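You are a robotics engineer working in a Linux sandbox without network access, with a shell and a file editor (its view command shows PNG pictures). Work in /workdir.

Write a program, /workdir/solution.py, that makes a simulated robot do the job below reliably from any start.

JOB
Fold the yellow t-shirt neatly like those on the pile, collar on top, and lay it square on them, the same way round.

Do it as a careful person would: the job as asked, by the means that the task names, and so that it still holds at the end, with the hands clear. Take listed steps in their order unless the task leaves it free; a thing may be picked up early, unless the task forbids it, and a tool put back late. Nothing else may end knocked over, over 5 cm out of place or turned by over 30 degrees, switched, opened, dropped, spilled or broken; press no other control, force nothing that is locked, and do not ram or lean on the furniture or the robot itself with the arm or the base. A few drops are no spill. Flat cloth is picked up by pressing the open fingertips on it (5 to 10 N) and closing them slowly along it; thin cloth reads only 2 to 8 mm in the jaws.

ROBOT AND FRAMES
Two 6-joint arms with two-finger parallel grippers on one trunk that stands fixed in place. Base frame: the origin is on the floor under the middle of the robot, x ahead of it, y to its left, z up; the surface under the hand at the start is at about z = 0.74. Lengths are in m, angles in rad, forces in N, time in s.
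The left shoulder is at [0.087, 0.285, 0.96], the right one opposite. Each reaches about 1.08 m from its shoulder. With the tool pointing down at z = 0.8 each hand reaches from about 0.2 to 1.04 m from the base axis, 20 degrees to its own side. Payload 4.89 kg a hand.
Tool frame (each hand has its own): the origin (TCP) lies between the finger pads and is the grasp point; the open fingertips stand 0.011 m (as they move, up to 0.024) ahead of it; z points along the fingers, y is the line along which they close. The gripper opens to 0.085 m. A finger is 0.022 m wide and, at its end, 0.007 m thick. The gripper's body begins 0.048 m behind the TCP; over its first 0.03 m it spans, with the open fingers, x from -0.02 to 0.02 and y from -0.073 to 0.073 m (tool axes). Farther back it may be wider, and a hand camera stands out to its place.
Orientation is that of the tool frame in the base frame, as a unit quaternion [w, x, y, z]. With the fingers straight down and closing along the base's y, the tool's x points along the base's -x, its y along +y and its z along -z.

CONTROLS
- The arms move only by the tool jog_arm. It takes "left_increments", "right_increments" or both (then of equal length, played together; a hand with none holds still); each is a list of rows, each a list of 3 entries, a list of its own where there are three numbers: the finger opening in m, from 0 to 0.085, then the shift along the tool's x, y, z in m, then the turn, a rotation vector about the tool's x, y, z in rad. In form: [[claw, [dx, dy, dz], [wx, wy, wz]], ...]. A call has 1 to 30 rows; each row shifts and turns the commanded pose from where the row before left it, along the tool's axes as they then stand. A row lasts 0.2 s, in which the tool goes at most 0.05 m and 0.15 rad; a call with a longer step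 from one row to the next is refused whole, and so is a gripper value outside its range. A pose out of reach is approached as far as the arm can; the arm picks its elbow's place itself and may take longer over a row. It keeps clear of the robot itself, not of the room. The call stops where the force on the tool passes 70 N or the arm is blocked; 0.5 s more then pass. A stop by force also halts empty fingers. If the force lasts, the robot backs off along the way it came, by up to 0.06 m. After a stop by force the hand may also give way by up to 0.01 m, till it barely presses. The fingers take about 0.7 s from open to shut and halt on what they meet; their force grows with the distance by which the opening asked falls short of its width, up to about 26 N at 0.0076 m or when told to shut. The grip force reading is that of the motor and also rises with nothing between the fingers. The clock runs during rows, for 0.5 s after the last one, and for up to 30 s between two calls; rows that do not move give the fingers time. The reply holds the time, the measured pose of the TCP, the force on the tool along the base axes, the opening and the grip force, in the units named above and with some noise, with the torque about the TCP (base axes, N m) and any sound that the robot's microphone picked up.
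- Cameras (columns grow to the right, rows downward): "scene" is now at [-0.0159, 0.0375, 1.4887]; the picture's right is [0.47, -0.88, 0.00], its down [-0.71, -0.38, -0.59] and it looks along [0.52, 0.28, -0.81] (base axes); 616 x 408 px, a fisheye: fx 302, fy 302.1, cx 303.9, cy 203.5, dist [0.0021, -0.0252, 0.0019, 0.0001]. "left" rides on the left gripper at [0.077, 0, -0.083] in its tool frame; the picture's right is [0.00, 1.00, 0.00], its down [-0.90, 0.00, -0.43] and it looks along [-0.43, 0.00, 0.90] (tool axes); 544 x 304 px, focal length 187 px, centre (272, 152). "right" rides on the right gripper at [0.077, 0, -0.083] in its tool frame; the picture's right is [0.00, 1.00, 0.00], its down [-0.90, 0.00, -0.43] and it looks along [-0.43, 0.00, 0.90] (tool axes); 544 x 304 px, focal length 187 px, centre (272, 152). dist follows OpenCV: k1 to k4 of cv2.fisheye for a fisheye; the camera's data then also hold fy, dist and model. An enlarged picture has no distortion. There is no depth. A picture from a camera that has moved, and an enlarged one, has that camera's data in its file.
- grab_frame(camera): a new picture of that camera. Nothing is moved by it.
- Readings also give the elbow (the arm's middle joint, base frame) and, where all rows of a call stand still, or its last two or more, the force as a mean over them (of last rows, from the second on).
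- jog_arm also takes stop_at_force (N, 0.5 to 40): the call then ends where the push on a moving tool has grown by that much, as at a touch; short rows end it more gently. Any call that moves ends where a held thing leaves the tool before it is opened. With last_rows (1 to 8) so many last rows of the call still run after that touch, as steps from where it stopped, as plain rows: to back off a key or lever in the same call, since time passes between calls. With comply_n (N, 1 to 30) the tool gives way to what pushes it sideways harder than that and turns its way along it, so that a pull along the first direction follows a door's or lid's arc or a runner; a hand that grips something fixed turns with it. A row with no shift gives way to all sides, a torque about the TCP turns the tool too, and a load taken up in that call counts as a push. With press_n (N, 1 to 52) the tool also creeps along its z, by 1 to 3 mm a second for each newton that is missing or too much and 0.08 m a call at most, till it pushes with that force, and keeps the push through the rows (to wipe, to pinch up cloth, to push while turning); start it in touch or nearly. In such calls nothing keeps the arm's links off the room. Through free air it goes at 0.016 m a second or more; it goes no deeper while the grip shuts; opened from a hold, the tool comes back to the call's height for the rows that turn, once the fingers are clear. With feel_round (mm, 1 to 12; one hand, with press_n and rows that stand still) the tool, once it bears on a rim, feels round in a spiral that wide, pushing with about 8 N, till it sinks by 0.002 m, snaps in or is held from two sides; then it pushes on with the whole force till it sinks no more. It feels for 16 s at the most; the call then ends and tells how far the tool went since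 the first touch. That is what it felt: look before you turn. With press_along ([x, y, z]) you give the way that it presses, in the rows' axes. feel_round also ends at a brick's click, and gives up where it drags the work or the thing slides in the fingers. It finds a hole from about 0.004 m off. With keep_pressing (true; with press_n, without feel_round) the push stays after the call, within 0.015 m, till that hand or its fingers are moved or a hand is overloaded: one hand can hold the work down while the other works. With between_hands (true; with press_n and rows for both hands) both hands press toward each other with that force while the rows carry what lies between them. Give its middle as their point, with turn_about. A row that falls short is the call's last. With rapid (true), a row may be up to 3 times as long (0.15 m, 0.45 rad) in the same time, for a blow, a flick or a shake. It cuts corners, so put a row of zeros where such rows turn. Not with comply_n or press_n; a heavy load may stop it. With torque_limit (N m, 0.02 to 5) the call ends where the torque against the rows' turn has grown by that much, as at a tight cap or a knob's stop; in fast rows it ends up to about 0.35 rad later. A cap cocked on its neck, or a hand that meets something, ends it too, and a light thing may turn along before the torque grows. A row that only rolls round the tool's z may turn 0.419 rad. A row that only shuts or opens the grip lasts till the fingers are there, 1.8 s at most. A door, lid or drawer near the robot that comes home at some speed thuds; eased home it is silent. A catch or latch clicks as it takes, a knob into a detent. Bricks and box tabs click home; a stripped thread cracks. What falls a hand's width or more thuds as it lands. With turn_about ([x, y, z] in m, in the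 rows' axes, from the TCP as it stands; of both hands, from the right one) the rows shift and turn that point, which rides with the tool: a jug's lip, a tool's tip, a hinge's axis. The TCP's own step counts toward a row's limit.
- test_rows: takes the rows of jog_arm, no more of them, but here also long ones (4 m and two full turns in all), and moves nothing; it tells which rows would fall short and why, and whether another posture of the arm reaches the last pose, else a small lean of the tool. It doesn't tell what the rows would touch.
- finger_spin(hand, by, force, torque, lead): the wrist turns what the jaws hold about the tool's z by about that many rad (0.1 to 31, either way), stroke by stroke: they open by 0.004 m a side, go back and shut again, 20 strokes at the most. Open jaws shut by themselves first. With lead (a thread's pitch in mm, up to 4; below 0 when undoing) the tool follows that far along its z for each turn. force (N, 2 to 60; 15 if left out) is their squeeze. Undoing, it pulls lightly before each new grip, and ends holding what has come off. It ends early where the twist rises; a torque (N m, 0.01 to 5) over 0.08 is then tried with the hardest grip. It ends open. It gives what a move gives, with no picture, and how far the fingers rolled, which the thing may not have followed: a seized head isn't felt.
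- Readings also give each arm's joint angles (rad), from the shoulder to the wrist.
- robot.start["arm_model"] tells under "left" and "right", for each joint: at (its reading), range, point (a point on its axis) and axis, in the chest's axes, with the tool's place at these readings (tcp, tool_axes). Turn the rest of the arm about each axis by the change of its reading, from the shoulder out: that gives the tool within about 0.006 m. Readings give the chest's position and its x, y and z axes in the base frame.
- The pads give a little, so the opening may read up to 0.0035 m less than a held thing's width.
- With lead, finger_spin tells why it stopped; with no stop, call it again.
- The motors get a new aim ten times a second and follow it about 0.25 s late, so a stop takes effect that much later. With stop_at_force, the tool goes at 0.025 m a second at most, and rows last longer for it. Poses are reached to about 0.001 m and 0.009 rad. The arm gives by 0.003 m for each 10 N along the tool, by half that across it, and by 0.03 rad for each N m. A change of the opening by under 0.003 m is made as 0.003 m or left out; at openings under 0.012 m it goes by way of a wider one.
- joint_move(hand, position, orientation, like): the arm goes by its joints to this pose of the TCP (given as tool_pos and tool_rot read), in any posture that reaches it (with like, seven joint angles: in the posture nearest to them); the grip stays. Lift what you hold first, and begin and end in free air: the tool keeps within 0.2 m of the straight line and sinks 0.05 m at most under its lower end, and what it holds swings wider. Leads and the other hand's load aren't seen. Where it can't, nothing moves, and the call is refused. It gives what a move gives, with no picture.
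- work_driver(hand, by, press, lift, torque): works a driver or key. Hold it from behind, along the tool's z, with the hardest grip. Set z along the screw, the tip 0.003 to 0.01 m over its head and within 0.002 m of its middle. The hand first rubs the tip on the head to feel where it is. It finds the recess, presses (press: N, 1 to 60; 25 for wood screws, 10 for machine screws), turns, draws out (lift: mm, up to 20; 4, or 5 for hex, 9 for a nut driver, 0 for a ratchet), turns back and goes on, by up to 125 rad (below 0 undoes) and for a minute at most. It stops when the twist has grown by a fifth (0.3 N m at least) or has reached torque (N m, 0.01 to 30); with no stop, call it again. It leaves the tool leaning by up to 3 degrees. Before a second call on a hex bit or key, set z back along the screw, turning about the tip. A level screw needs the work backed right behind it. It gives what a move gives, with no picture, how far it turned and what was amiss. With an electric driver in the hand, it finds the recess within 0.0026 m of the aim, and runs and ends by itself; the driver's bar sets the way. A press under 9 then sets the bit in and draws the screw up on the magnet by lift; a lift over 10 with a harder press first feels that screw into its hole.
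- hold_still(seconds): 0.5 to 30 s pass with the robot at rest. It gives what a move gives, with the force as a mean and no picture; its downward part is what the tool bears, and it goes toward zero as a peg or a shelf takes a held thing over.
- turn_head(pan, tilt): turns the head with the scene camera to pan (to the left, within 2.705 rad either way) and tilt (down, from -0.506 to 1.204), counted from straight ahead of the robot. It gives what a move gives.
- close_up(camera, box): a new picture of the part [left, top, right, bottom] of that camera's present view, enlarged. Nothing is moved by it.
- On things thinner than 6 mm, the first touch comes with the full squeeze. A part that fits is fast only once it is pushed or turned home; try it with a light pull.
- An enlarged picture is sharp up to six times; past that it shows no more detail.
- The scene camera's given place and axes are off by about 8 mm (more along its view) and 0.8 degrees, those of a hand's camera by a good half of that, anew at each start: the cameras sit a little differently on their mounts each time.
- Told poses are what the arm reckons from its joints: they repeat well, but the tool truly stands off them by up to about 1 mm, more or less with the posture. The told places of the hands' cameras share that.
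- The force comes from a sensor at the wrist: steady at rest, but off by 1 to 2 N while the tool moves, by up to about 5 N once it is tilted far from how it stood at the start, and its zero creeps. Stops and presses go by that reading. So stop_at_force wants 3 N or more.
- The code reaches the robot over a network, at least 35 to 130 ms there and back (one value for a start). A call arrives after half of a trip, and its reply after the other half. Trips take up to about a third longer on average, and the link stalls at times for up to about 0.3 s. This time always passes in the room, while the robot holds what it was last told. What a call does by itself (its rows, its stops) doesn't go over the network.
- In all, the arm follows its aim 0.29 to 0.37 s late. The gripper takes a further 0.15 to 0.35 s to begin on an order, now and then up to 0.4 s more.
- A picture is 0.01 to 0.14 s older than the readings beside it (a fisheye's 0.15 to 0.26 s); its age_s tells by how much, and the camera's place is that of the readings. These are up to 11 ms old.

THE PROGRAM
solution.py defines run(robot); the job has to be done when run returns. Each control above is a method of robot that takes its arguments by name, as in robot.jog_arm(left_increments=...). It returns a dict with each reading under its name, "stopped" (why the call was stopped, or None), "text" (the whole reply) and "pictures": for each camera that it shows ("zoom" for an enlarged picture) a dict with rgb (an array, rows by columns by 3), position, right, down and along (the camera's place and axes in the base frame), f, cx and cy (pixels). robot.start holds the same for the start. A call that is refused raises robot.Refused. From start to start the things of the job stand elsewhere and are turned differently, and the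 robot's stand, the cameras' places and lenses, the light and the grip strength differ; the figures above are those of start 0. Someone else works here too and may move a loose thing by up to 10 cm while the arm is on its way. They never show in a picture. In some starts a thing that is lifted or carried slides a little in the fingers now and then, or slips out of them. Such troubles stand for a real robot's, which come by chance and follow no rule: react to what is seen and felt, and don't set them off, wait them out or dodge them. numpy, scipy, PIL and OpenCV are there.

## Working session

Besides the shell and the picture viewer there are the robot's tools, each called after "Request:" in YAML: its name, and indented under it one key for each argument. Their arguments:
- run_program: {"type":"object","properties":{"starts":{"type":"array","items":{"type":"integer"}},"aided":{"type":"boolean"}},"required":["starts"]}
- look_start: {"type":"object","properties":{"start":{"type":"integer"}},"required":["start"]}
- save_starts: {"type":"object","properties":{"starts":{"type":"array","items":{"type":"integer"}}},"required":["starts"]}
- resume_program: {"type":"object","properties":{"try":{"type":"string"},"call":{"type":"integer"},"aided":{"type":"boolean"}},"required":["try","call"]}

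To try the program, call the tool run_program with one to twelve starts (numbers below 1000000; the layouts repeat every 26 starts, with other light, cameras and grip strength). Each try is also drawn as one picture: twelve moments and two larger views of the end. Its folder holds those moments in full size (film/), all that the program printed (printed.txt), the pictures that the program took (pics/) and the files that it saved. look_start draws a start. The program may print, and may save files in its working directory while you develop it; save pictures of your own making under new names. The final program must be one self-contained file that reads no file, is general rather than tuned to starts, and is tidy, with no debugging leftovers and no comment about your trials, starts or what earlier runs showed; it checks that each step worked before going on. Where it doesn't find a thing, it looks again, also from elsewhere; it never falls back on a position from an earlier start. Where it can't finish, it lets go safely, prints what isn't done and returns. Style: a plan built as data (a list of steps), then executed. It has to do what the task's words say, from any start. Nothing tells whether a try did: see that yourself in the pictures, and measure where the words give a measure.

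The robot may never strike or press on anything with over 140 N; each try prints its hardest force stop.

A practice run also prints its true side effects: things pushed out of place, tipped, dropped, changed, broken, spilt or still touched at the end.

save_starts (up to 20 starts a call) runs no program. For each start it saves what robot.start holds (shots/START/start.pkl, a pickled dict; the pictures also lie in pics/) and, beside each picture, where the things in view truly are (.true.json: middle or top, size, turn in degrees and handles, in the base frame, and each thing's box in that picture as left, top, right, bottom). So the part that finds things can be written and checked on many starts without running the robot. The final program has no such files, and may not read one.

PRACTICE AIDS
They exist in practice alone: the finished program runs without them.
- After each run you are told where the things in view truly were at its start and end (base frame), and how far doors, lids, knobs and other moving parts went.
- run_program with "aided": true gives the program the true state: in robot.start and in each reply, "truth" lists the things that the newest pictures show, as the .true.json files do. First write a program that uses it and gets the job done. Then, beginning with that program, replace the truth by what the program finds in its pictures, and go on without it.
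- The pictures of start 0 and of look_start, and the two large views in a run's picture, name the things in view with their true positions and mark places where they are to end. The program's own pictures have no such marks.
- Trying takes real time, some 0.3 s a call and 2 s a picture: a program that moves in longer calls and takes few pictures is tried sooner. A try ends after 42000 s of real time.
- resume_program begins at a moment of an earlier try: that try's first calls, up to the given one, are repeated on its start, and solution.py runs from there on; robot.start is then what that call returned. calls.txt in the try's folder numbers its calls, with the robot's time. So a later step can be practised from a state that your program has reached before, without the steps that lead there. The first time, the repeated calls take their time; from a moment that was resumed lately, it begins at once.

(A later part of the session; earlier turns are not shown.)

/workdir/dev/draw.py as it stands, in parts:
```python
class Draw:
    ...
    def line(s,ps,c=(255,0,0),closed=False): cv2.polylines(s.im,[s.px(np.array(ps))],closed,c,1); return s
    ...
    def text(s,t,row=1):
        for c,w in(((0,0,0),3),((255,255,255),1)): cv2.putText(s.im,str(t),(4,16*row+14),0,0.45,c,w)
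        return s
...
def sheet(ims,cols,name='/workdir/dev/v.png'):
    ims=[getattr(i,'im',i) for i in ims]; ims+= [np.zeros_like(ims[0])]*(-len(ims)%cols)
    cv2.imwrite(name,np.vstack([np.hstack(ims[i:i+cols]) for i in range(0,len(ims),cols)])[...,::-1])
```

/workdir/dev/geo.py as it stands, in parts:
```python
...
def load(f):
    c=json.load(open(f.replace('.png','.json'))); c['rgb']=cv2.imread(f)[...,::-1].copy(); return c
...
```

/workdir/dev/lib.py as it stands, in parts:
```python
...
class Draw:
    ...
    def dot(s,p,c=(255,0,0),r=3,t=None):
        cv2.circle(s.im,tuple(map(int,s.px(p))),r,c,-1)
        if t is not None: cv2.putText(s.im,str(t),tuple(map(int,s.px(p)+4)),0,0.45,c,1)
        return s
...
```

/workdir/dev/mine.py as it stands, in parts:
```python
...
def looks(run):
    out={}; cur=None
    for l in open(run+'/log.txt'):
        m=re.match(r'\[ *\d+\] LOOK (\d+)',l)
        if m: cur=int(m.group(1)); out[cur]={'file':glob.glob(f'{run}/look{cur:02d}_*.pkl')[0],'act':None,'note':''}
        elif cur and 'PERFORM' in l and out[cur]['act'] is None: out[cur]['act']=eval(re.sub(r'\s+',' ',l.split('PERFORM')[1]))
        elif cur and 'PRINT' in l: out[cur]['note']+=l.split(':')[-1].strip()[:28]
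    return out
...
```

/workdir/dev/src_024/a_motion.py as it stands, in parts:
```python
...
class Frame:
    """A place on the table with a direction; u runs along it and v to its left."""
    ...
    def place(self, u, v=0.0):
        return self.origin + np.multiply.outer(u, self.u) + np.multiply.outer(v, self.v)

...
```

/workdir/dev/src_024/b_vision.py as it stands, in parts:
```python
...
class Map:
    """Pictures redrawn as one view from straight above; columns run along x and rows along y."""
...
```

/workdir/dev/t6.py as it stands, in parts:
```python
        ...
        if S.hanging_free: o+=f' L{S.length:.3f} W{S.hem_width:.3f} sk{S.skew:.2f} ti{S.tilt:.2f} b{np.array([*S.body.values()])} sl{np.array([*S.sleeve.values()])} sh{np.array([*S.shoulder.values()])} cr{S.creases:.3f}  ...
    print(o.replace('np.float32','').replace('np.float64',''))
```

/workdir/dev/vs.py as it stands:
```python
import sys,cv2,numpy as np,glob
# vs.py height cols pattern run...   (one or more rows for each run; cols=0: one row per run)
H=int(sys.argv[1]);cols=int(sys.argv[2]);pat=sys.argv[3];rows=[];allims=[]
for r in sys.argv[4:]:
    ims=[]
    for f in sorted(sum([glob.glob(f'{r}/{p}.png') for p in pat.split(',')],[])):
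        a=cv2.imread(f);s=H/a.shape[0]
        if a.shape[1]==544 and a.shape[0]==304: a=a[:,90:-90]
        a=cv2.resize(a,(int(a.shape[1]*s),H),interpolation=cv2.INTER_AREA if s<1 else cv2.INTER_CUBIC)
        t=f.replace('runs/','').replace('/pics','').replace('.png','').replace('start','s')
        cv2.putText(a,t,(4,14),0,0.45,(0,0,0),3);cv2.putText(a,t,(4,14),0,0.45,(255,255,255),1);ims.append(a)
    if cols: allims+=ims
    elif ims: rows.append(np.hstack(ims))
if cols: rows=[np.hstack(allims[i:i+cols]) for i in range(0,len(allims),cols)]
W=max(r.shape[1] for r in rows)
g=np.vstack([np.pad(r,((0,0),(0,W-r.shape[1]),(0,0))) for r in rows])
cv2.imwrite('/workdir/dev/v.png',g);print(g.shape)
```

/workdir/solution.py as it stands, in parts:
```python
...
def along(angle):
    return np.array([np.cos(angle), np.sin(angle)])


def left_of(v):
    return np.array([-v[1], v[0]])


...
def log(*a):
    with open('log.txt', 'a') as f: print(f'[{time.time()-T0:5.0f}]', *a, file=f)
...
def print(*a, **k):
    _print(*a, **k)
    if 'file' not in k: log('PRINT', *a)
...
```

View /workdir/dev/v.png

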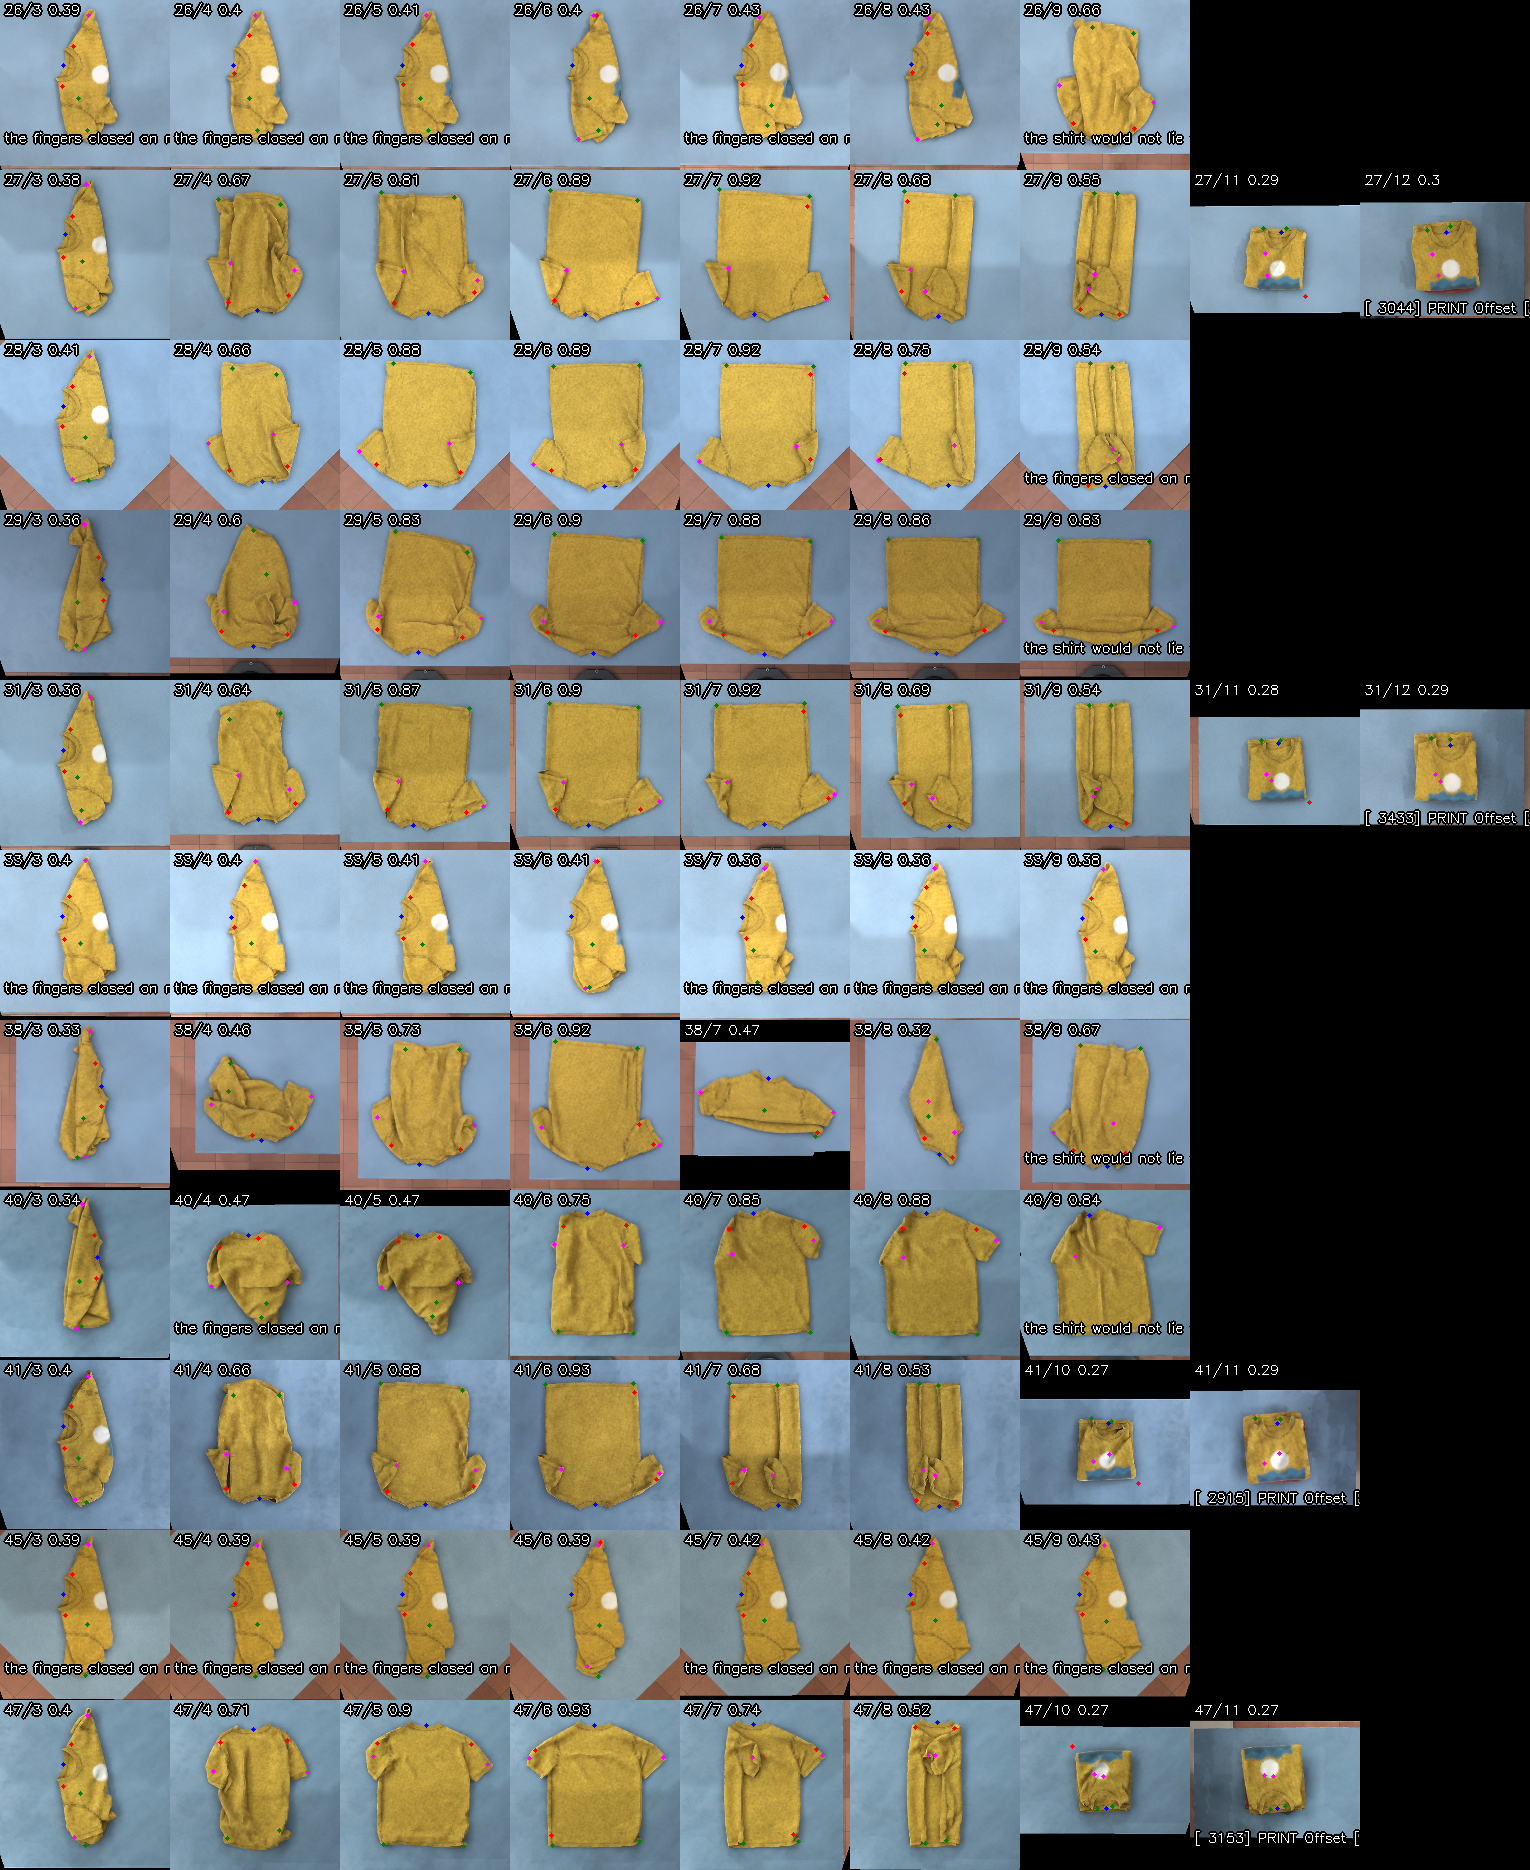

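```bash
cd /workdir; python3 dev/vs.py 380 5 'v*check_pack' runs/024_start{27,31,41,47,50}; cp dev/v.png dev/v1.png; python3 dev/vs.py 380 5 'v*check_stack' runs/024_start{27,31,41,47,50}; python3 -c "
import cv2,numpy as np
a,b=cv2.imread('dev/v1.png'),cv2.imread('dev/v.png'); cv2.imwrite('dev/v.png',np.vstack([a,b]))"; for s in 26 33 45 28 40; do echo == $s; grep -B3 "closed on nothing" runs/024_start$s/log.txt | grep -v "^--" | cut -c1-260 | tail -12; done
```

```text
(380, 1900, 3)
(380, 1900, 3)
== 26
[  607] PERFORM {'left': array([ 0.82 ,  0.079,  0.76 , -0.497,  0.195, -0.043,  0.03 ]), 'right': array([0.95 , 0.027, 0.76 , 2.595, 0.269, 0.277, 0.03 ])}
[  620]   #33 t=63.1 l:[0.815 0.08  0.894] F[-0.3, -0.3, 1.3] w0.03 r:[0.942 0.02  0.89 ] F[0.3, 0.2, -0.5] w0.03 
[  677]   #35 t=65.8 l:[0.816 0.079 0.768] F[-0.8, -0.5, 2.7] w0.0 r:[0.944 0.021 0.771] F[-0.1, 0.1, 2.7] w0.0012 
[  677] PRINT While spreading the shirt: the fingers closed on nothing.
[  798]   #43 t=79.5 l:[0.779 0.09  0.893] F[-0.6, -0.2, 0.5] w0.0295 r:[ 0.359 -0.308  1.026] F[0.4, 0.0, 0.4] w0.0305 
[  813]   #44 t=84.3 l:[0.779 0.09  0.893] F[-0.8, -0.7, 0.8] w0.0295 r:[0.913 0.051 0.891] F[0.4, 0.1, -0.6] w0.0305 
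[ 1056]   #46 t=91.2 l:[0.779 0.089 0.768] F[-0.4, -0.6, 0.6] w0.0029 r:[0.916 0.049 0.769] F[0.6, -0.1, 0.0] w0.0 
[ 1056] PRINT While spreading the shirt: the fingers closed on nothing.
[ 1627]   #63 t=129.5 l:[0.775 0.071 0.893] F[-0.3, -0.6, 0.0] w0.0295 r:[ 0.359 -0.309  1.022] F[0.2, 0.2, -0.1] w0.03 
[ 1642]   #64 t=134.2 l:[0.775 0.071 0.893] F[-0.2, -1.2, 0.3] w0.0295 r:[0.908 0.034 0.893] F[0.1, 0.2, -0.5] w0.03 
[ 1722]   #66 t=137.9 l:[0.775 0.071 0.768] F[0.1, -0.6, 2.2] w0.0031 r:[0.911 0.033 0.768] F[0.4, -0.4, -0.4] w0.0 
[ 1722] PRINT While spreading the shirt: the fingers closed on nothing.
== 33
[ 1676]   #62 t=128.9 l:[0.764 0.188 0.892] F[0.9, 0.4, 0.5] w0.0299 r:[ 0.357 -0.308  1.023] F[0.1, 0.2, -0.6] w0.0299 
[ 1687]   #63 t=134.3 l:[0.764 0.188 0.892] F[-0.1, 0.1, 0.2] w0.0299 r:[0.902 0.156 0.887] F[1.8, -1.1, 1.0] w0.0299 
[ 1899]   #65 t=141.3 l:[0.764 0.188 0.77 ] F[0.5, 0.7, 3.2] w0.004 r:[0.903 0.157 0.768] F[1.6, -0.6, 1.8] w0.0 
[ 1899] PRINT While spreading the shirt: the fingers closed on nothing.
[ 1997]   #73 t=155.3 l:[0.807 0.193 0.893] F[0.2, -0.1, 0.6] w0.0302 r:[ 0.361 -0.31   1.022] F[0.4, 0.0, -0.3] w0.0299 
[ 2009]   #74 t=161.5 l:[0.807 0.193 0.893] F[0.4, 0.3, 0.7] w0.0302 r:[0.936 0.142 0.886] F[1.8, 0.2, 0.8] w0.0299 
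[ 2211]   #76 t=169.4 l:[0.807 0.192 0.768] F[0.2, 0.3, 3.1] w0.0022 r:[0.934 0.146 0.769] F[1.7, 0.7, 1.1] w0.0 
[ 2211] PRINT While spreading the shirt: the fingers closed on nothing.
[ 2331]   #84 t=185.7 l:[0.36  0.309 1.025] F[0.5, 0.2, 0.3] w0.0853 r:[ 0.361 -0.311  1.022] F[0.3, 0.1, 0.0] w0.0299 
[ 2348]   #85 t=190.6 l:[0.767 0.198 0.893] F[-0.1, 0.1, 0.7] w0.0299 r:[0.903 0.161 0.888] F[1.5, -0.6, 0.8] w0.0299 
[ 2573]   #87 t=197.6 l:[0.768 0.197 0.768] F[0.4, 0.1, 2.1] w0.0029 r:[0.902 0.164 0.769] F[1.6, -0.2, 1.3] w0.0 
[ 2573] PRINT While spreading the shirt: the fingers closed on nothing.
== 45
[ 1718]   #61 t=137.8 l:[0.668 0.208 0.892] F[0.7, 0.5, 0.3] w0.0301 r:[ 0.359 -0.309  1.022] F[-0.2, -0.2, -0.6] w0.0301 
[ 1728]   #62 t=142.8 l:[0.668 0.208 0.892] F[1.1, 0.2, 0.6] w0.0301 r:[0.812 0.18  0.893] F[0.5, 0.0, 0.0] w0.0301 
[ 1774]   #64 t=145.5 l:[0.667 0.207 0.768] F[0.9, 0.6, 1.7] w0.0032 r:[0.812 0.182 0.769] F[0.4, 0.4, 0.0] w0.0 
[ 1774] PRINT While spreading the shirt: the fingers closed on nothing.
[ 1842] PERFORM {'left': array([ 0.711,  0.211,  0.76 , -0.346,  0.199, -0.023,  0.03 ]), 'right': array([0.85 , 0.173, 0.76 , 2.643, 0.185, 0.311, 0.03 ])}
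[ 1852]   #71 t=160.6 l:[0.705 0.214 0.894] F[0.9, 0.4, 0.0] w0.0304 r:[0.845 0.164 0.89 ] F[0.3, -0.1, 0.1] w0.0301 
[ 2055]   #73 t=167.5 l:[0.707 0.211 0.768] F[0.2, -0.6, 2.9] w0.002 r:[0.846 0.165 0.768] F[1.0, 0.4, 2.0] w0.0 
[ 2055] PRINT While spreading the shirt: the fingers closed on nothing.
[ 2178]   #80 t=181.3 l:[0.672 0.216 0.893] F[0.4, 0.3, 0.4] w0.0304 r:[ 0.359 -0.309  1.025] F[0.3, 0.6, 0.0] w0.0301 
[ 2194]   #81 t=187.0 l:[0.673 0.216 0.893] F[0.8, 0.1, -0.1] w0.0304 r:[0.813 0.192 0.891] F[0.0, 0.2, -0.2] w0.0301 
[ 2374]   #83 t=193.9 l:[0.672 0.216 0.768] F[1.1, 0.3, 3.6] w0.004 r:[0.813 0.192 0.769] F[0.6, 0.9, 0.5] w0.0 
[ 2374] PRINT While spreading the shirt: the fingers closed on nothing.
== 28
[ 3096] PERFORM {'right': array([ 0.475, -0.17 ,  0.76 ,  1.619, -0.007,  0.15 ,  0.04 ]), 'left': array([ 0.455, -0.035,  0.76 , -1.522,  0.007, -0.15 ,  0.04 ])}
[ 3102]   #88 t=190.4 l:[ 0.454 -0.031  0.893] F[1.1, -0.3, 0.7] w0.0406 r:[ 0.476 -0.172  0.894] F[0.3, 0.4, 0.3] w0.0402 
[ 3143]   #90 t=193.3 l:[ 0.456 -0.03   0.769] F[1.6, -0.4, 6.0] w0.0 r:[ 0.476 -0.174  0.769] F[0.0, 0.5, 6.9] w0.0039 
[ 3143] PRINT Could not fold the collar down to the hem: the fingers closed on nothing.
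== 40
[ 1110] PERFORM {'right': array([ 0.778, -0.031,  0.76 ,  1.828, -0.001,  0.2  ,  0.03 ]), 'left': array([ 0.748,  0.1  ,  0.76 , -0.678,  0.001, -0.2  ,  0.03 ])}
[ 1123]   #32 t=73.0 l:[0.748 0.104 0.893] F[0.3, 0.1, 0.6] w0.0301 r:[ 0.779 -0.038  0.892] F[0.7, 0.0, -0.3] w0.0301 
[ 1182]   #34 t=75.8 l:[0.749 0.106 0.769] F[0.5, 0.1, 0.6] w0.0024 r:[ 0.778 -0.036  0.768] F[0.3, -0.4, 3.0] w0.0 
[ 1182] PRINT While spreading the shirt: the fingers closed on nothing.
```

View /workdir/dev/v.png

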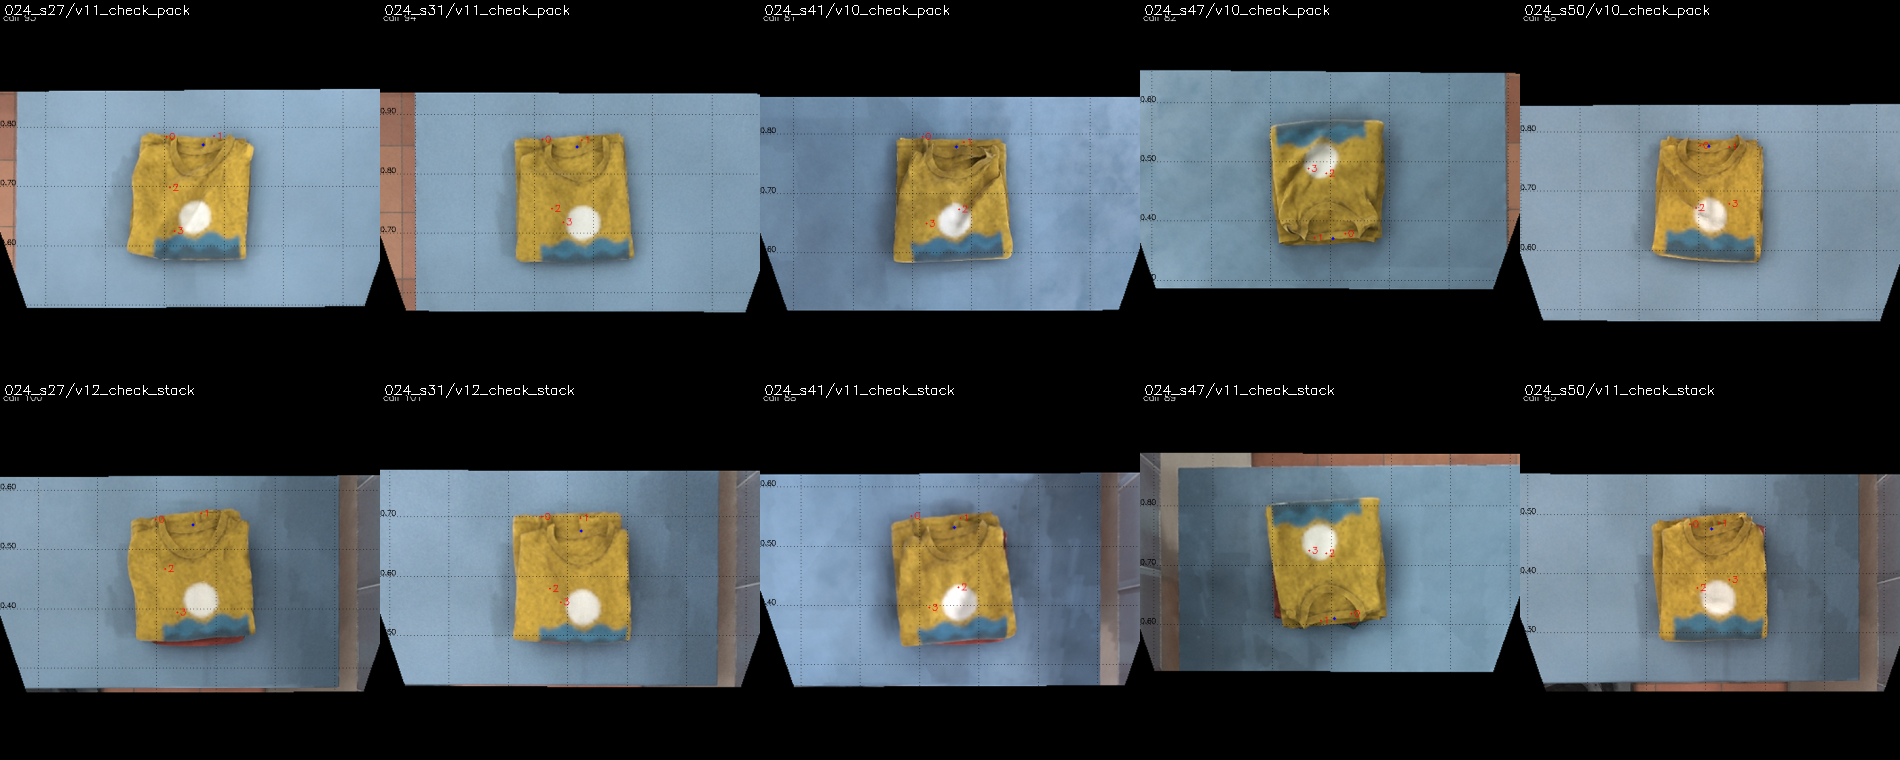

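View /workdir/runs/024_start41/film.png

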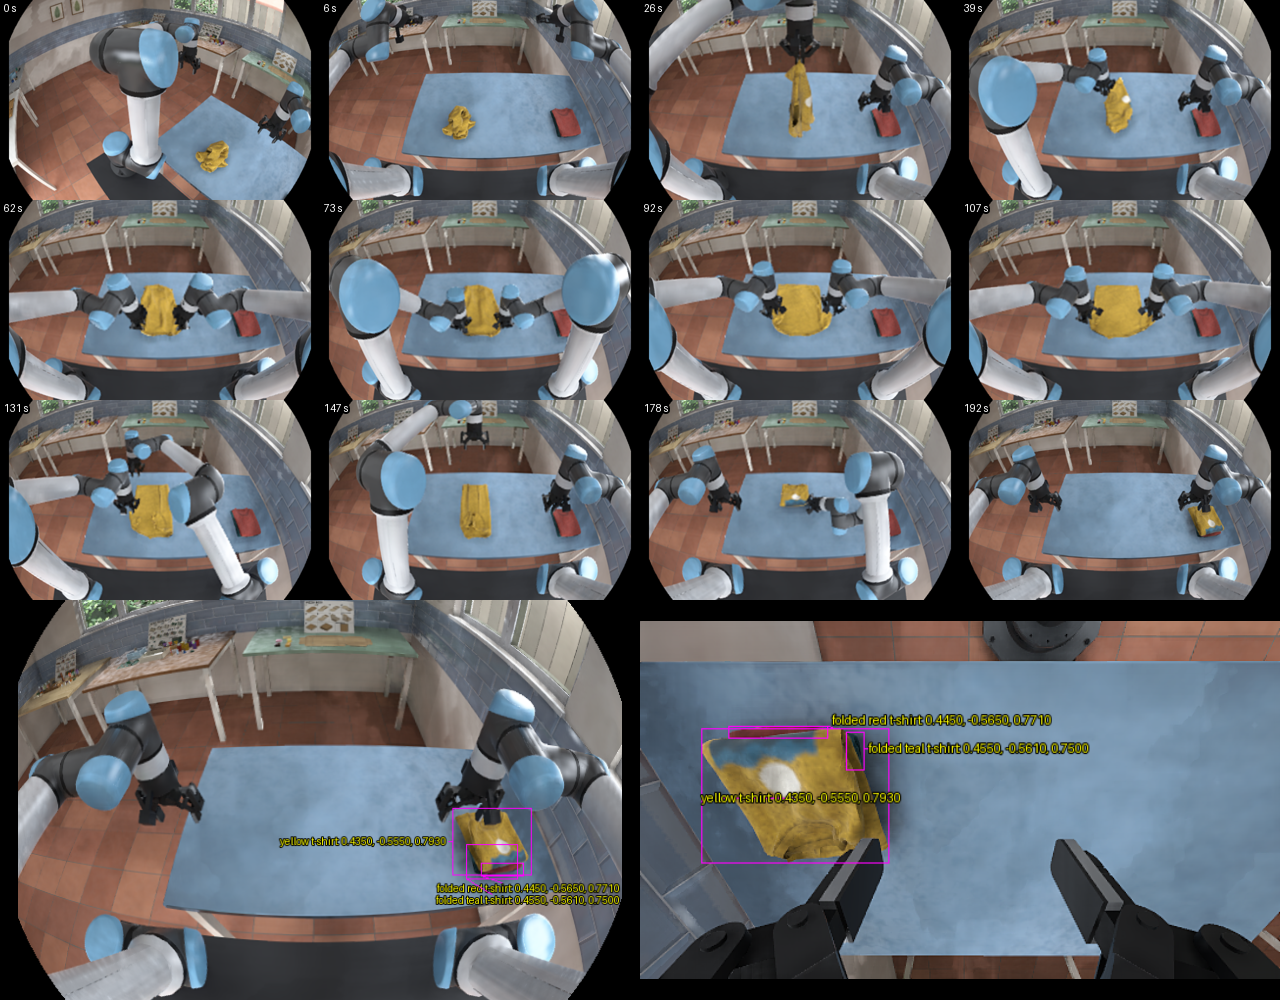

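```bash
cd /workdir; cat > dev/p1.py <<'EOF'
exec(open('/workdir/dev/lib.py').read())
import re
from numpy import array
rows=[]
for f in sorted(glob.glob('runs/02[1-9]*/log.txt')):
    L=open(f).read().split('\n'); step=''
    for i,l in enumerate(L):
        if 'STEP' in l: step=l.split('STEP')[1][:14]
        if 'PERFORM {' in l:
            try: o=eval(l.split('PERFORM')[1])
            except: continue
            for m in L[i+1:i+8]:
                r=re.findall(r'([lr]):\[(.*?)\] F\[(.*?)\] w(-?[\d.]+)',m)
                if not r: continue
                r={a:(np.array(p.split(),float),np.array(F.split(','),float),float(w)) for a,p,F,w in r}
                if all(r[h[0]][2]<0.018 and r[h[0]][0][2]<0.8 for h in o):
                    for h,p in o.items():
                        c=along(p[3]+np.pi/2); rows.append((f[5:16],step,len(o),abs(p[4:6]@c),abs(p[4:6]@left_of(c)),r[h[0]][1][2],r[h[0]][2],r[h[0]][0][2]))
                    break
R=np.array([r[2:] for r in rows]); print(len(R))
for lo,hi in((0,.03),(.03,.1),(.1,.2),(.2,.3),(.3,.6)):
    for a,b in((-9,1.5),(1.5,3),(3,5),(5,99)):
        m=(R[:,1]>=lo)&(R[:,1]<hi)&(R[:,3]>=a)&(R[:,3]<b)
        if m.any(): print('lean',lo,'F',a,b,'n',m.sum(),'missed',(R[m,4]<0.001).sum(),'width',np.percentile(R[m,4],[10,50,90]).round(4))
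for r in rows:
    if r[6]<0.0013: print(r[:3],np.round(r[3:],3))
EOF
python3 dev/p1.py; grep -h "press_n" runs/00*/solution.py | sort | uniq -c | head
```

```text
364
lean 0 F -9 1.5 n 24 missed 0 width [0.002 0.003 0.004]
lean 0 F 1.5 3 n 51 missed 0 width [0.002 0.004 0.004]
lean 0 F 3 5 n 76 missed 0 width [0.002 0.003 0.004]
lean 0 F 5 99 n 101 missed 1 width [0.002 0.004 0.004]
lean 0.03 F -9 1.5 n 27 missed 1 width [0.002 0.002 0.003]
lean 0.03 F 1.5 3 n 21 missed 1 width [0.002 0.003 0.004]
lean 0.03 F 3 5 n 15 missed 1 width [0.002 0.003 0.003]
lean 0.03 F 5 99 n 1 missed 0 width [0.002 0.002 0.002]
lean 0.1 F -9 1.5 n 9 missed 0 width [0.002 0.002 0.003]
lean 0.1 F 1.5 3 n 7 missed 0 width [0.002 0.003 0.004]
lean 0.1 F 3 5 n 3 missed 0 width [0.004 0.004 0.005]
lean 0.2 F -9 1.5 n 7 missed 4 width [0.    0.    0.004]
lean 0.2 F 1.5 3 n 2 missed 0 width [0.002 0.002 0.002]
lean 0.2 F 3 5 n 1 missed 0 width [0.004 0.004 0.004]
lean 0.3 F -9 1.5 n 7 missed 6 width [0.    0.    0.001]
lean 0.3 F 1.5 3 n 5 missed 4 width [0.    0.    0.001]
('021_start27', ' spread the sh', 2) [0.088 0.18  0.8   0.    0.768]
('021_start38', ' spread the sh', 2) [ 0.964  0.39  -1.9    0.     0.768]
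('024_start26', ' spread the sh', 2) [0.292 0.017 0.6   0.    0.768]
('024_start26', ' spread the sh', 2) [0.055 0.192 2.7   0.    0.768]
('024_start26', ' spread the sh', 2) [0.376 0.086 2.7   0.001 0.771]
('024_start26', ' spread the sh', 2) [0.325 0.017 0.    0.    0.769]
('024_start26', ' spread the sh', 2) [ 0.283  0.029 -0.4    0.     0.768]
('024_start28', ' fold the coll', 2) [0.    0.15  6.    0.    0.769]
('024_start33', ' spread the sh', 2) [0.542 0.105 1.1   0.    0.769]
('024_start33', ' spread the sh', 2) [0.588 0.29  1.4   0.    0.771]
('024_start33', ' spread the sh', 2) [0.598 0.034 1.7   0.    0.769]
('024_start33', ' spread the sh', 2) [0.595 0.016 1.8   0.    0.768]
('024_start33', ' spread the sh', 2) [0.609 0.339 1.1   0.    0.769]
('024_start33', ' spread the sh', 2) [0.587 0.066 1.3   0.    0.769]
('024_start40', ' spread the sh', 2) [0.05  0.194 3.    0.    0.768]
('024_start45', ' spread the sh', 2) [0.345 0.051 0.7   0.    0.768]
('024_start45', ' spread the sh', 2) [0.401 0.06  2.8   0.    0.77 ]
('024_start45', ' spread the sh', 2) [0.373 0.05  0.5   0.    0.768]
('024_start45', ' spread the sh', 2) [0.26  0.057 0.    0.    0.769]
('024_start45', ' spread the sh', 2) [0.362 0.014 2.    0.    0.768]
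('024_start45', ' spread the sh', 2) [0.295 0.057 0.5   0.    0.769]
      3     b.go(left=[(None,None,g) for g in(0.04,0.03,0.02,0.01,0,0)],right=[(None,None,g) for g in(0.04,0.03,0.02,0.01,0,0)],kw=dict(press_n=6))
```

```bash
cd /workdir; cat > dev/big.py <<'EOF'
"""big.py size half run/look ... : looks with grips"""
__name__='x'; exec(open('/workdir/dev/mine.py').read())
size=int(sys.argv[1]); half=float(sys.argv[2]); ims=[]
for a in sys.argv[3:]:
    r,s,k=a.split('/'); run=f'runs/{r}_start{s}'; L=looks(run)[int(k)]; D=pickle.load(open(L['file'],'rb'))
    c=np.mean([p[:2] for p in L['act'].values()],0) if half<0.2 and L['act'] else D['middle']
    d=Draw(Map(D['pictures'],c,half,D['args'][1],0.001),size).text(a,0); t=D['tee']
    if t: d.dot(t['neck'],(0,0,255),2); [d.dot(p,(0,128,0) if j<2 else (255,0,255),2) for j,p in enumerate(t['own_corners'])]
    for h,p in (L['act'] or {}).items():
        f=Frame(p[:2],along(p[3]+np.pi/2))
        for s in(1,-1): d.line(f.place(s*(p[6]/2+np.array([0,0,.007,.007])),np.array([1,-1,-1,1])*.011),(255,0,0),True)
    ims.append(d)
sheet(ims,1900//size)
EOF
python3 dev/big.py 380 0.13 024/28/9 024/40/4 024/26/3 024/33/3 024/45/3 024/27/9 024/41/8 024/47/8 024/31/9 024/27/3
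```

```text
(no output)
```

View /workdir/dev/v.png

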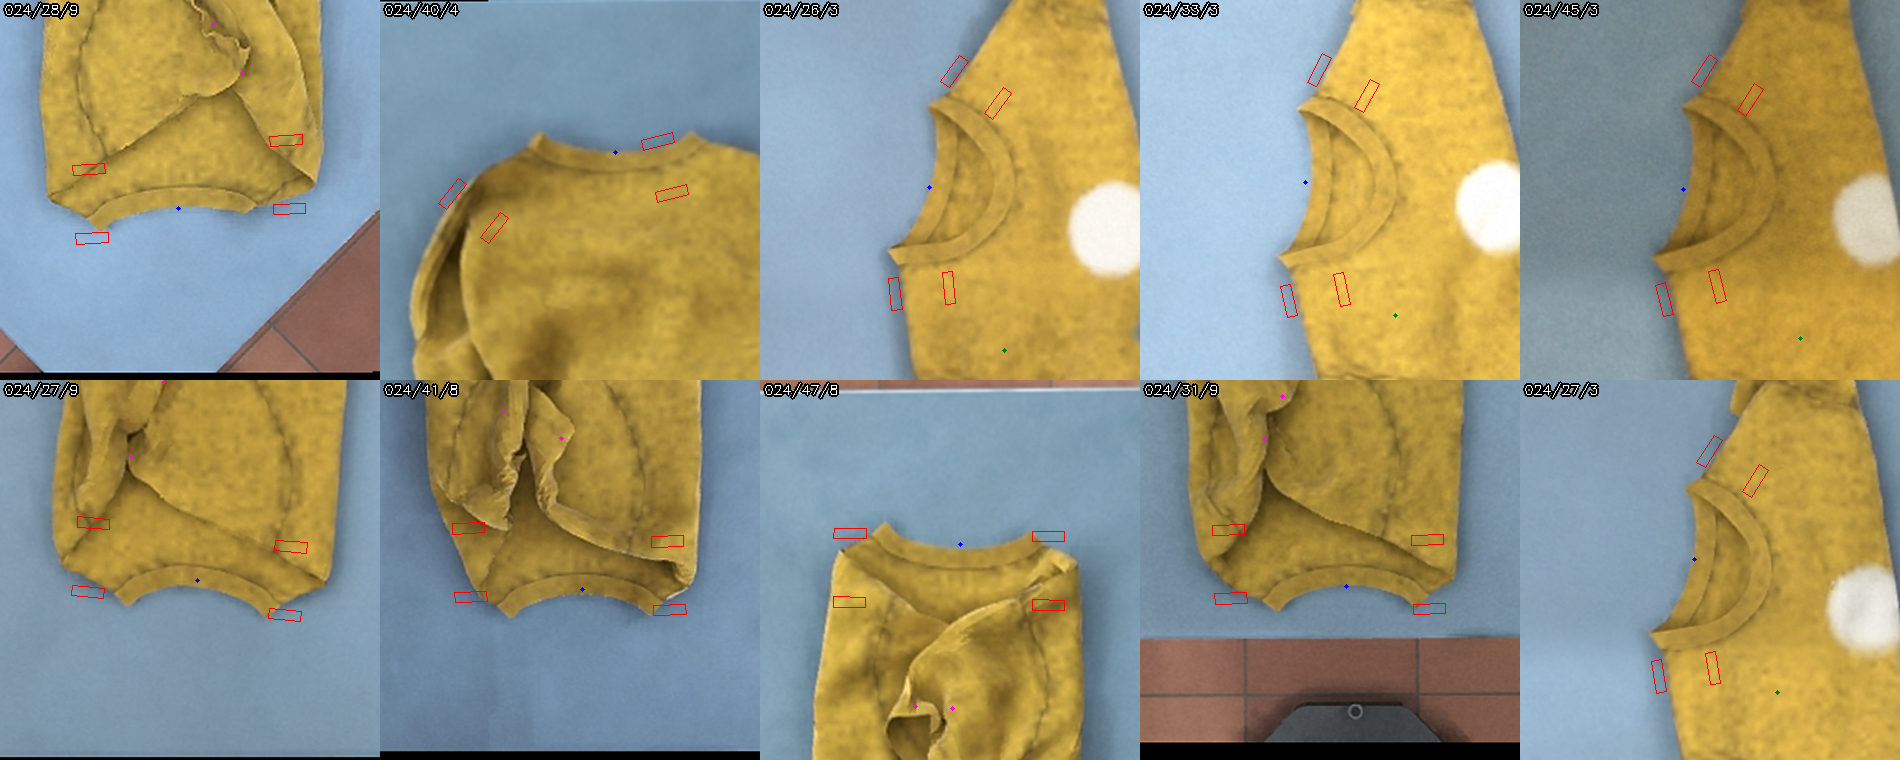

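```bash
cd /workdir; python3 dev/big.py 380 0.29 024/29/4 024/29/5 024/29/6 024/29/7 024/29/8 024/38/5 024/38/6 024/38/7 024/40/6 024/40/7 024/40/8 024/40/9 024/27/5 024/27/6 024/28/5; grep -v "#\|LOOK" runs/024_start29/log.txt | sed 's/array//g; s/np.float64//g' | cut -c1-420 | sed -n 8,40p; grep -A22 "LOOK 6" runs/024_start38/log.txt | sed 's/array//g; s/np.float64//g' | cut -c1-420
```

```text
[  470] COLLAR {'frame': (([ 0.675, -0.07 ]), ([ 0.12 , -0.993])), 'face_up': 0.0, 'odds': 2.556}
[  470] SPREAD {'frame': (([0.641, 0.051]), ([ 0.272, -0.962])), 'length': 0.126, 'hem_width': 0.423, 'skew': 0.334, 'tilt': 0.154, 'body': {1: -1.0, -1: -1.0}, 'sleeve': {1: -1.0, -1: -1.0}, 'shoulder': {1: 0.004, -1: 0.039}, 'creases': 0.037, 'drawn_out': 0.0} flaw 46.28
[  470] LAY {1: Grip(place=([ 0.745, -0.038]), outward=([ 0.395, -0.919]), drop=0.015), -1: Grip(place=([ 0.6  , -0.055]), outward=([-0.209, -0.978]), drop=0.015)} [ 0.12  -0.993] False
[  470] PERFORM {'right': ([ 0.745, -0.038,  0.76 ,  0.406, -0.347, -0.042,  0.03 ]), 'left': ([ 0.6  , -0.055,  0.76 , -0.21 ,  0.347,  0.042,  0.03 ])}
[ 1184] COLLAR {'frame': (([ 0.382, -0.013]), ([-0.999, -0.034])), 'face_up': 0.0, 'odds': 3.896}
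[ 1184] SPREAD {'frame': (([ 0.789, -0.03 ]), ([-0.999,  0.043])), 'length': 0.407, 'hem_width': 0.089, 'skew': 0.346, 'tilt': 0.077, 'body': {1: 0.058, -1: 0.068}, 'sleeve': {1: 0.147, -1: 0.164}, 'shoulder': {1: 0.031, -1: 0.024}, 'creases': 0.061, 'drawn_out': 1.0} flaw 6.42
[ 1184] LAY {1: Grip(place=([ 0.433, -0.13 ]), outward=([-0.537, -0.844]), drop=(0.04997205022372164)), -1: Grip(place=([0.444, 0.096]), outward=([-0.517,  0.856]), drop=(0.05))} [-0.999  0.043] False
[ 1184] PERFORM {'right': ([ 0.433, -0.13 ,  0.76 , -0.566,  0.   ,  0.   ,  0.03 ]), 'left': ([ 0.444,  0.096,  0.76 , -2.598,  0.   , -0.   ,  0.03 ])}
[ 1717] COLLAR {'frame': (([0.388, 0.018]), ([-1.   ,  0.021])), 'face_up': 0.0, 'odds': 3.91}
[ 1717] SPREAD {'frame': (([ 0.787, -0.021]), ([-0.995,  0.099])), 'length': 0.401, 'hem_width': 0.276, 'skew': 0.112, 'tilt': 0.078, 'body': {1: 0.146, -1: 0.144}, 'sleeve': {1: 0.203, -1: 0.195}, 'shoulder': {1: 0.037, -1: 0.022}, 'creases': 0.022, 'drawn_out': 1.0} flaw 1.32
[ 1717] LAY {1: Grip(place=([ 0.449, -0.132]), outward=([-0.921, -0.389]), drop=(0.065)), -1: Grip(place=([0.477, 0.159]), outward=([-0.757,  0.653]), drop=(0.065))} [-0.995  0.099] False
[ 1717] PERFORM {'right': ([ 0.449, -0.132,  0.76 , -1.171,  0.   ,  0.   ,  0.03 ]), 'left': ([ 0.477,  0.159,  0.76 ,  0.859,  0.   , -0.   ,  0.03 ])}
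[ 2113] COLLAR {'frame': (([0.383, 0.006]), ([-0.999,  0.034])), 'face_up': 0.0, 'odds': 3.805}
[ 2113] SPREAD {'frame': (([ 0.791, -0.007]), ([-0.999,  0.032])), 'length': 0.408, 'hem_width': 0.31, 'skew': 0.038, 'tilt': 0.002, 'body': {1: 0.154, -1: 0.159}, 'sleeve': {1: 0.227, -1: 0.222}, 'shoulder': {1: 0.034, -1: 0.026}, 'creases': 0.009, 'drawn_out': 1.0} flaw 1.0
[ 2113] LAY {1: Grip(place=([ 0.454, -0.137]), outward=([-0.862, -0.508]), drop=(0.065)), -1: Grip(place=([0.464, 0.166]), outward=([-0.863,  0.505]), drop=(0.06497556034901064))} [-0.999  0.032] False
[ 2113] PERFORM {'right': ([ 0.454, -0.137,  0.76 , -1.038,  0.   ,  0.   ,  0.03 ]), 'left': ([ 0.464,  0.166,  0.76 ,  1.041,  0.   , -0.   ,  0.03 ])}
[ 2529] COLLAR {'frame': (([0.38 , 0.001]), ([-0.993,  0.119])), 'face_up': 0.0, 'odds': 1.221}
[ 2529] SPREAD {'frame': (([0.784, 0.005]), ([-1.  , -0.01])), 'length': 0.404, 'hem_width': 0.31, 'skew': 0.05, 'tilt': 0.129, 'body': {1: 0.155, -1: 0.159}, 'sleeve': {1: 0.231, -1: 0.227}, 'shoulder': {1: 0.027, -1: 0.037}, 'creases': 0.008, 'drawn_out': 1.0} flaw 1.19
[ 2529] LAY {1: Grip(place=([ 0.456, -0.147]), outward=([-0.852, -0.523]), drop=(0.06492639878883105)), -1: Grip(place=([0.454, 0.147]), outward=([-0.854,  0.52 ]), drop=(0.065))} [-1.   -0.01] False
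[ 2529] PERFORM {'right': ([ 0.456, -0.147,  0.76 , -1.021,  0.   ,  0.   ,  0.03 ]), 'left': ([0.454, 0.147, 0.76 , 1.024, 0.   , 0.   , 0.03 ])}
[ 2959] COLLAR {'frame': (([ 0.382, -0.011]), ([-0.993,  0.122])), 'face_up': 0.0, 'odds': -0.109}
[ 2959] SPREAD {'frame': (([0.775, 0.003]), ([-0.999, -0.038])), 'length': 0.393, 'hem_width': 0.311, 'skew': 0.04, 'tilt': 0.159, 'body': {1: 0.154, -1: 0.16}, 'sleeve': {1: 0.232, -1: 0.232}, 'shoulder': {1: 0.023, -1: 0.045}, 'creases': 0.028, 'drawn_out': 1.0} flaw 1.67
[ 2959] LAY {1: Grip(place=([ 0.465, -0.173]), outward=([-0.919, -0.393]), drop=(0.065)), -1: Grip(place=([0.46 , 0.165]), outward=([-0.967,  0.254]), drop=(0.065))} [-0.999 -0.038] False
[ 2959] PERFORM {'right': ([ 0.465, -0.173,  0.76 , -1.167,  0.   ,  0.   ,  0.03 ]), 'left': ([ 0.46 ,  0.165,  0.76 , -1.827,  0.   ,  0.   ,  0.03 ])}
[ 3234] COLLAR {'frame': (([ 0.389, -0.01 ]), ([-0.925,  0.381])), 'face_up': 0.0, 'odds': -2.527}
[ 3234] SPREAD {'frame': (([ 0.763, -0.007]), ([-1.   , -0.008])), 'length': 0.374, 'hem_width': 0.307, 'skew': 0.025, 'tilt': 0.388, 'body': {1: 0.154, -1: 0.158}, 'sleeve': {1: 0.236, -1: 0.243}, 'shoulder': {1: 0.015, -1: 0.041}, 'creases': 0.03, 'drawn_out': 1.0} flaw 2.59
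[ 3234] LAY {1: Grip(place=([ 0.458, -0.186]), outward=([-0.944, -0.33 ]), drop=(0.056653072654145764)), -1: Grip(place=([0.455, 0.167]), outward=([-0.977,  0.214]), drop=(0.05555309066464936))} [-1.    -0.008] False
[ 3234] PERFORM {'right': ([ 0.458, -0.186,  0.76 , -1.234,  0.   ,  0.   ,  0.03 ]), 'left': ([ 0.455,  0.167,  0.76 , -1.786,  0.   ,  0.   ,  0.03 ])}
[ 3539] PRINT Could not spread the shirt flat and face down: the shirt would not lie flat.
[ 3543] PRINT Not done: spread the shirt flat and face down; fold the left side in; check the left fold; fold the right side in; check the right fold; check the strip; fold the collar down to the hem; look at the pile again; check the folded shirt; draw it onto the pile; check that it lies square on the pile; take the hands clear.
[ 2126] LOOK 6 call 55 area 0.137 {'name': 'yellow t-shirt', 'centre': [0.745, -0.115, 0.744], 'corners': [[0.624, -0.337, 0.751], [0.955, -0.281, 0.751], [0.98, 0.025, 0.751], [0.625, 0.059, 0.752]], 'top_z': 0.765, 'own_corners': [[0.979, 0.019, 0.742], [0.957, -0.26, 0.745], [0.624, -0.337, 0.751], [0.686, 0.067, 0.741]], 'lies_open': 0.92, 'neck': [0.546, -0.091, 0.742]}
[ 2126] COLLAR {'frame': (([ 0.675, -0.32 ]), ([ 0.486, -0.874])), 'face_up': 0.0, 'odds': 0.363}
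[ 2126] SPREAD {'frame': (([0.644, 0.015]), ([ 0.092, -0.996])), 'length': 0.337, 'hem_width': 0.247, 'skew': 0.624, 'tilt': 0.404, 'body': {1: 0.304, -1: 0.073}, 'sleeve': {1: 0.296, -1: 0.079}, 'shoulder': {1: 0.04, -1: 0.151}, 'creases': 0.038, 'drawn_out': 0.0} flaw 6.24
[ 2126] LAY {1: Grip(place=([ 0.697, -0.267]), outward=([ 0.963, -0.269]), drop=0.015), -1: Grip(place=([ 0.628, -0.314]), outward=([-0.843, -0.538]), drop=0.015)} [ 0.486 -0.874] False
[ 2127] PERFORM {'left': ([ 0.697, -0.267,  0.76 , -1.843, -0.17 , -0.317,  0.03 ]), 'right': ([ 0.628, -0.314,  0.76 , -1.003,  0.306,  0.17 ,  0.03 ])}
[ 2144]   #56 t=139.1 l:[ 0.702 -0.258  0.892] F[-0.1, 0.4, -0.5] w0.0296 r:[ 0.62  -0.317  0.893] F[-0.1, 0.3, 0.0] w0.0304 
[ 2325]   #58 t=146.2 l:[ 0.701 -0.26   0.769] F[-1.3, -0.5, 1.2] w0.0027 r:[ 0.621 -0.319  0.768] F[0.5, -0.6, -0.6] w0.0027 
[ 2525]   #59 t=153.1 l:[ 0.715 -0.328  1.193] F[1.4, 0.2, -1.7] w0.0024 r:[ 0.807 -0.346  1.202] F[-1.2, 0.1, 0.2] w0.0024 
[ 2553]   #60 t=154.2 l:[ 0.719 -0.338  1.208] F[1.9, 0.8, -2.3] w0.0024 r:[ 0.814 -0.342  1.219] F[-2.2, 0.4, -0.4] w0.0024 
[ 2573]   #61 t=155.1 l:[ 0.712 -0.336  1.208] F[5.9, -0.5, -2.2] w0.0024 r:[ 0.82  -0.341  1.219] F[-5.3, 0.7, -0.3] w0.0024 
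[ 2666]   #62 t=160.8 l:[0.689 0.078 0.894] F[0.7, 0.0, 0.0] w0.0257 r:[0.792 0.083 0.894] F[-0.1, 0.4, 1.0] w0.0252 
[ 2674]   #63 t=166.2 l:[0.36  0.309 1.025] F[0.4, 0.2, 0.2] w0.0257 r:[ 0.767 -0.255  1.113] F[-0.7, 0.3, 0.3] w0.0852 
[ 2679]   #65 t=168.2 l:[0.36  0.309 1.025] F[1.0, 0.3, 0.5] w0.0257 r:[ 0.751 -0.006  1.113] F[-1.3, 0.1, -0.2] w0.0852 
[ 2680] LOOK 7 call 66 area 0.067 {'name': 'yellow t-shirt', 'centre': [0.72, -0.147, 0.752], 'corners': [[0.623, -0.308, 0.748], [0.704, -0.37, 0.746], [0.811, 0.046, 0.748], [0.701, 0.081, 0.748]], 'top_z': 0.78, 'own_corners': [[0.631, -0.304, 0.742], [0.719, -0.129, 0.747], [0.781, 0.091, 0.75], [0.713, -0.364, 0.745]], 'lies_open': 0.47, 'neck': [0.828, -0.143, 0.742]}
[ 2680] COLLAR {'frame': (([ 0.845, -0.143]), ([ 0.973, -0.232])), 'face_up': 0.0, 'odds': 2.149}
[ 2680] SPREAD {'frame': (([ 0.67 , -0.112]), ([ 0.984, -0.178])), 'length': 0.177, 'hem_width': 0.401, 'skew': 0.02, 'tilt': 0.056, 'body': {1: -1.0, -1: -1.0}, 'sleeve': {1: -1.0, -1: -1.0}, 'shoulder': {1: 0.029, -1: 0.031}, 'creases': 0.0, 'drawn_out': 0.0} flaw 46.28
[ 2680] PERFORM {'right': ([ 0.644, -0.309,  0.76 ,  0.317,  0.   ,  0.   ,  0.04 ])}
[ 2691]   #67 t=172.0 l:[0.36  0.309 1.025] F[0.6, -0.1, 0.2] w0.0257 r:[ 0.644 -0.307  0.894] F[-0.8, 0.1, 0.0] w0.0399 
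[ 2760]   #69 t=176.3 l:[0.36  0.309 1.025] F[0.4, -0.2, 0.4] w0.0257 r:[ 0.643 -0.308  0.767] F[-1.0, 1.4, 5.0] w0.006 
[ 2887]   #70 t=183.0 l:[0.36  0.309 1.025] F[0.5, 0.4, 0.4] w0.0257 r:[ 0.592 -0.131  1.334] F[-0.6, 0.2, -0.9] w0.0053 
[ 2998]   #71 t=190.0 l:[0.36  0.309 1.025] F[0.6, 0.1, -0.1] w0.0257 r:[ 1.038 -0.131  0.888] F[0.8, -1.3, -2.1] w0.0405 
[ 3011]   #72 t=195.6 l:[0.36  0.309 1.025] F[0.3, -0.1, -0.1] w0.0257 r:[ 0.68  -0.13   1.114] F[-0.3, -0.2, -0.2] w0.0852 
[ 3015]   #74 t=197.5 l:[0.36  0.309 1.025] F[0.5, 0.2, -0.2] w0.0257 r:[ 0.86  -0.153  1.107] F[-0.8, -0.3, -0.1] w0.0852 
```

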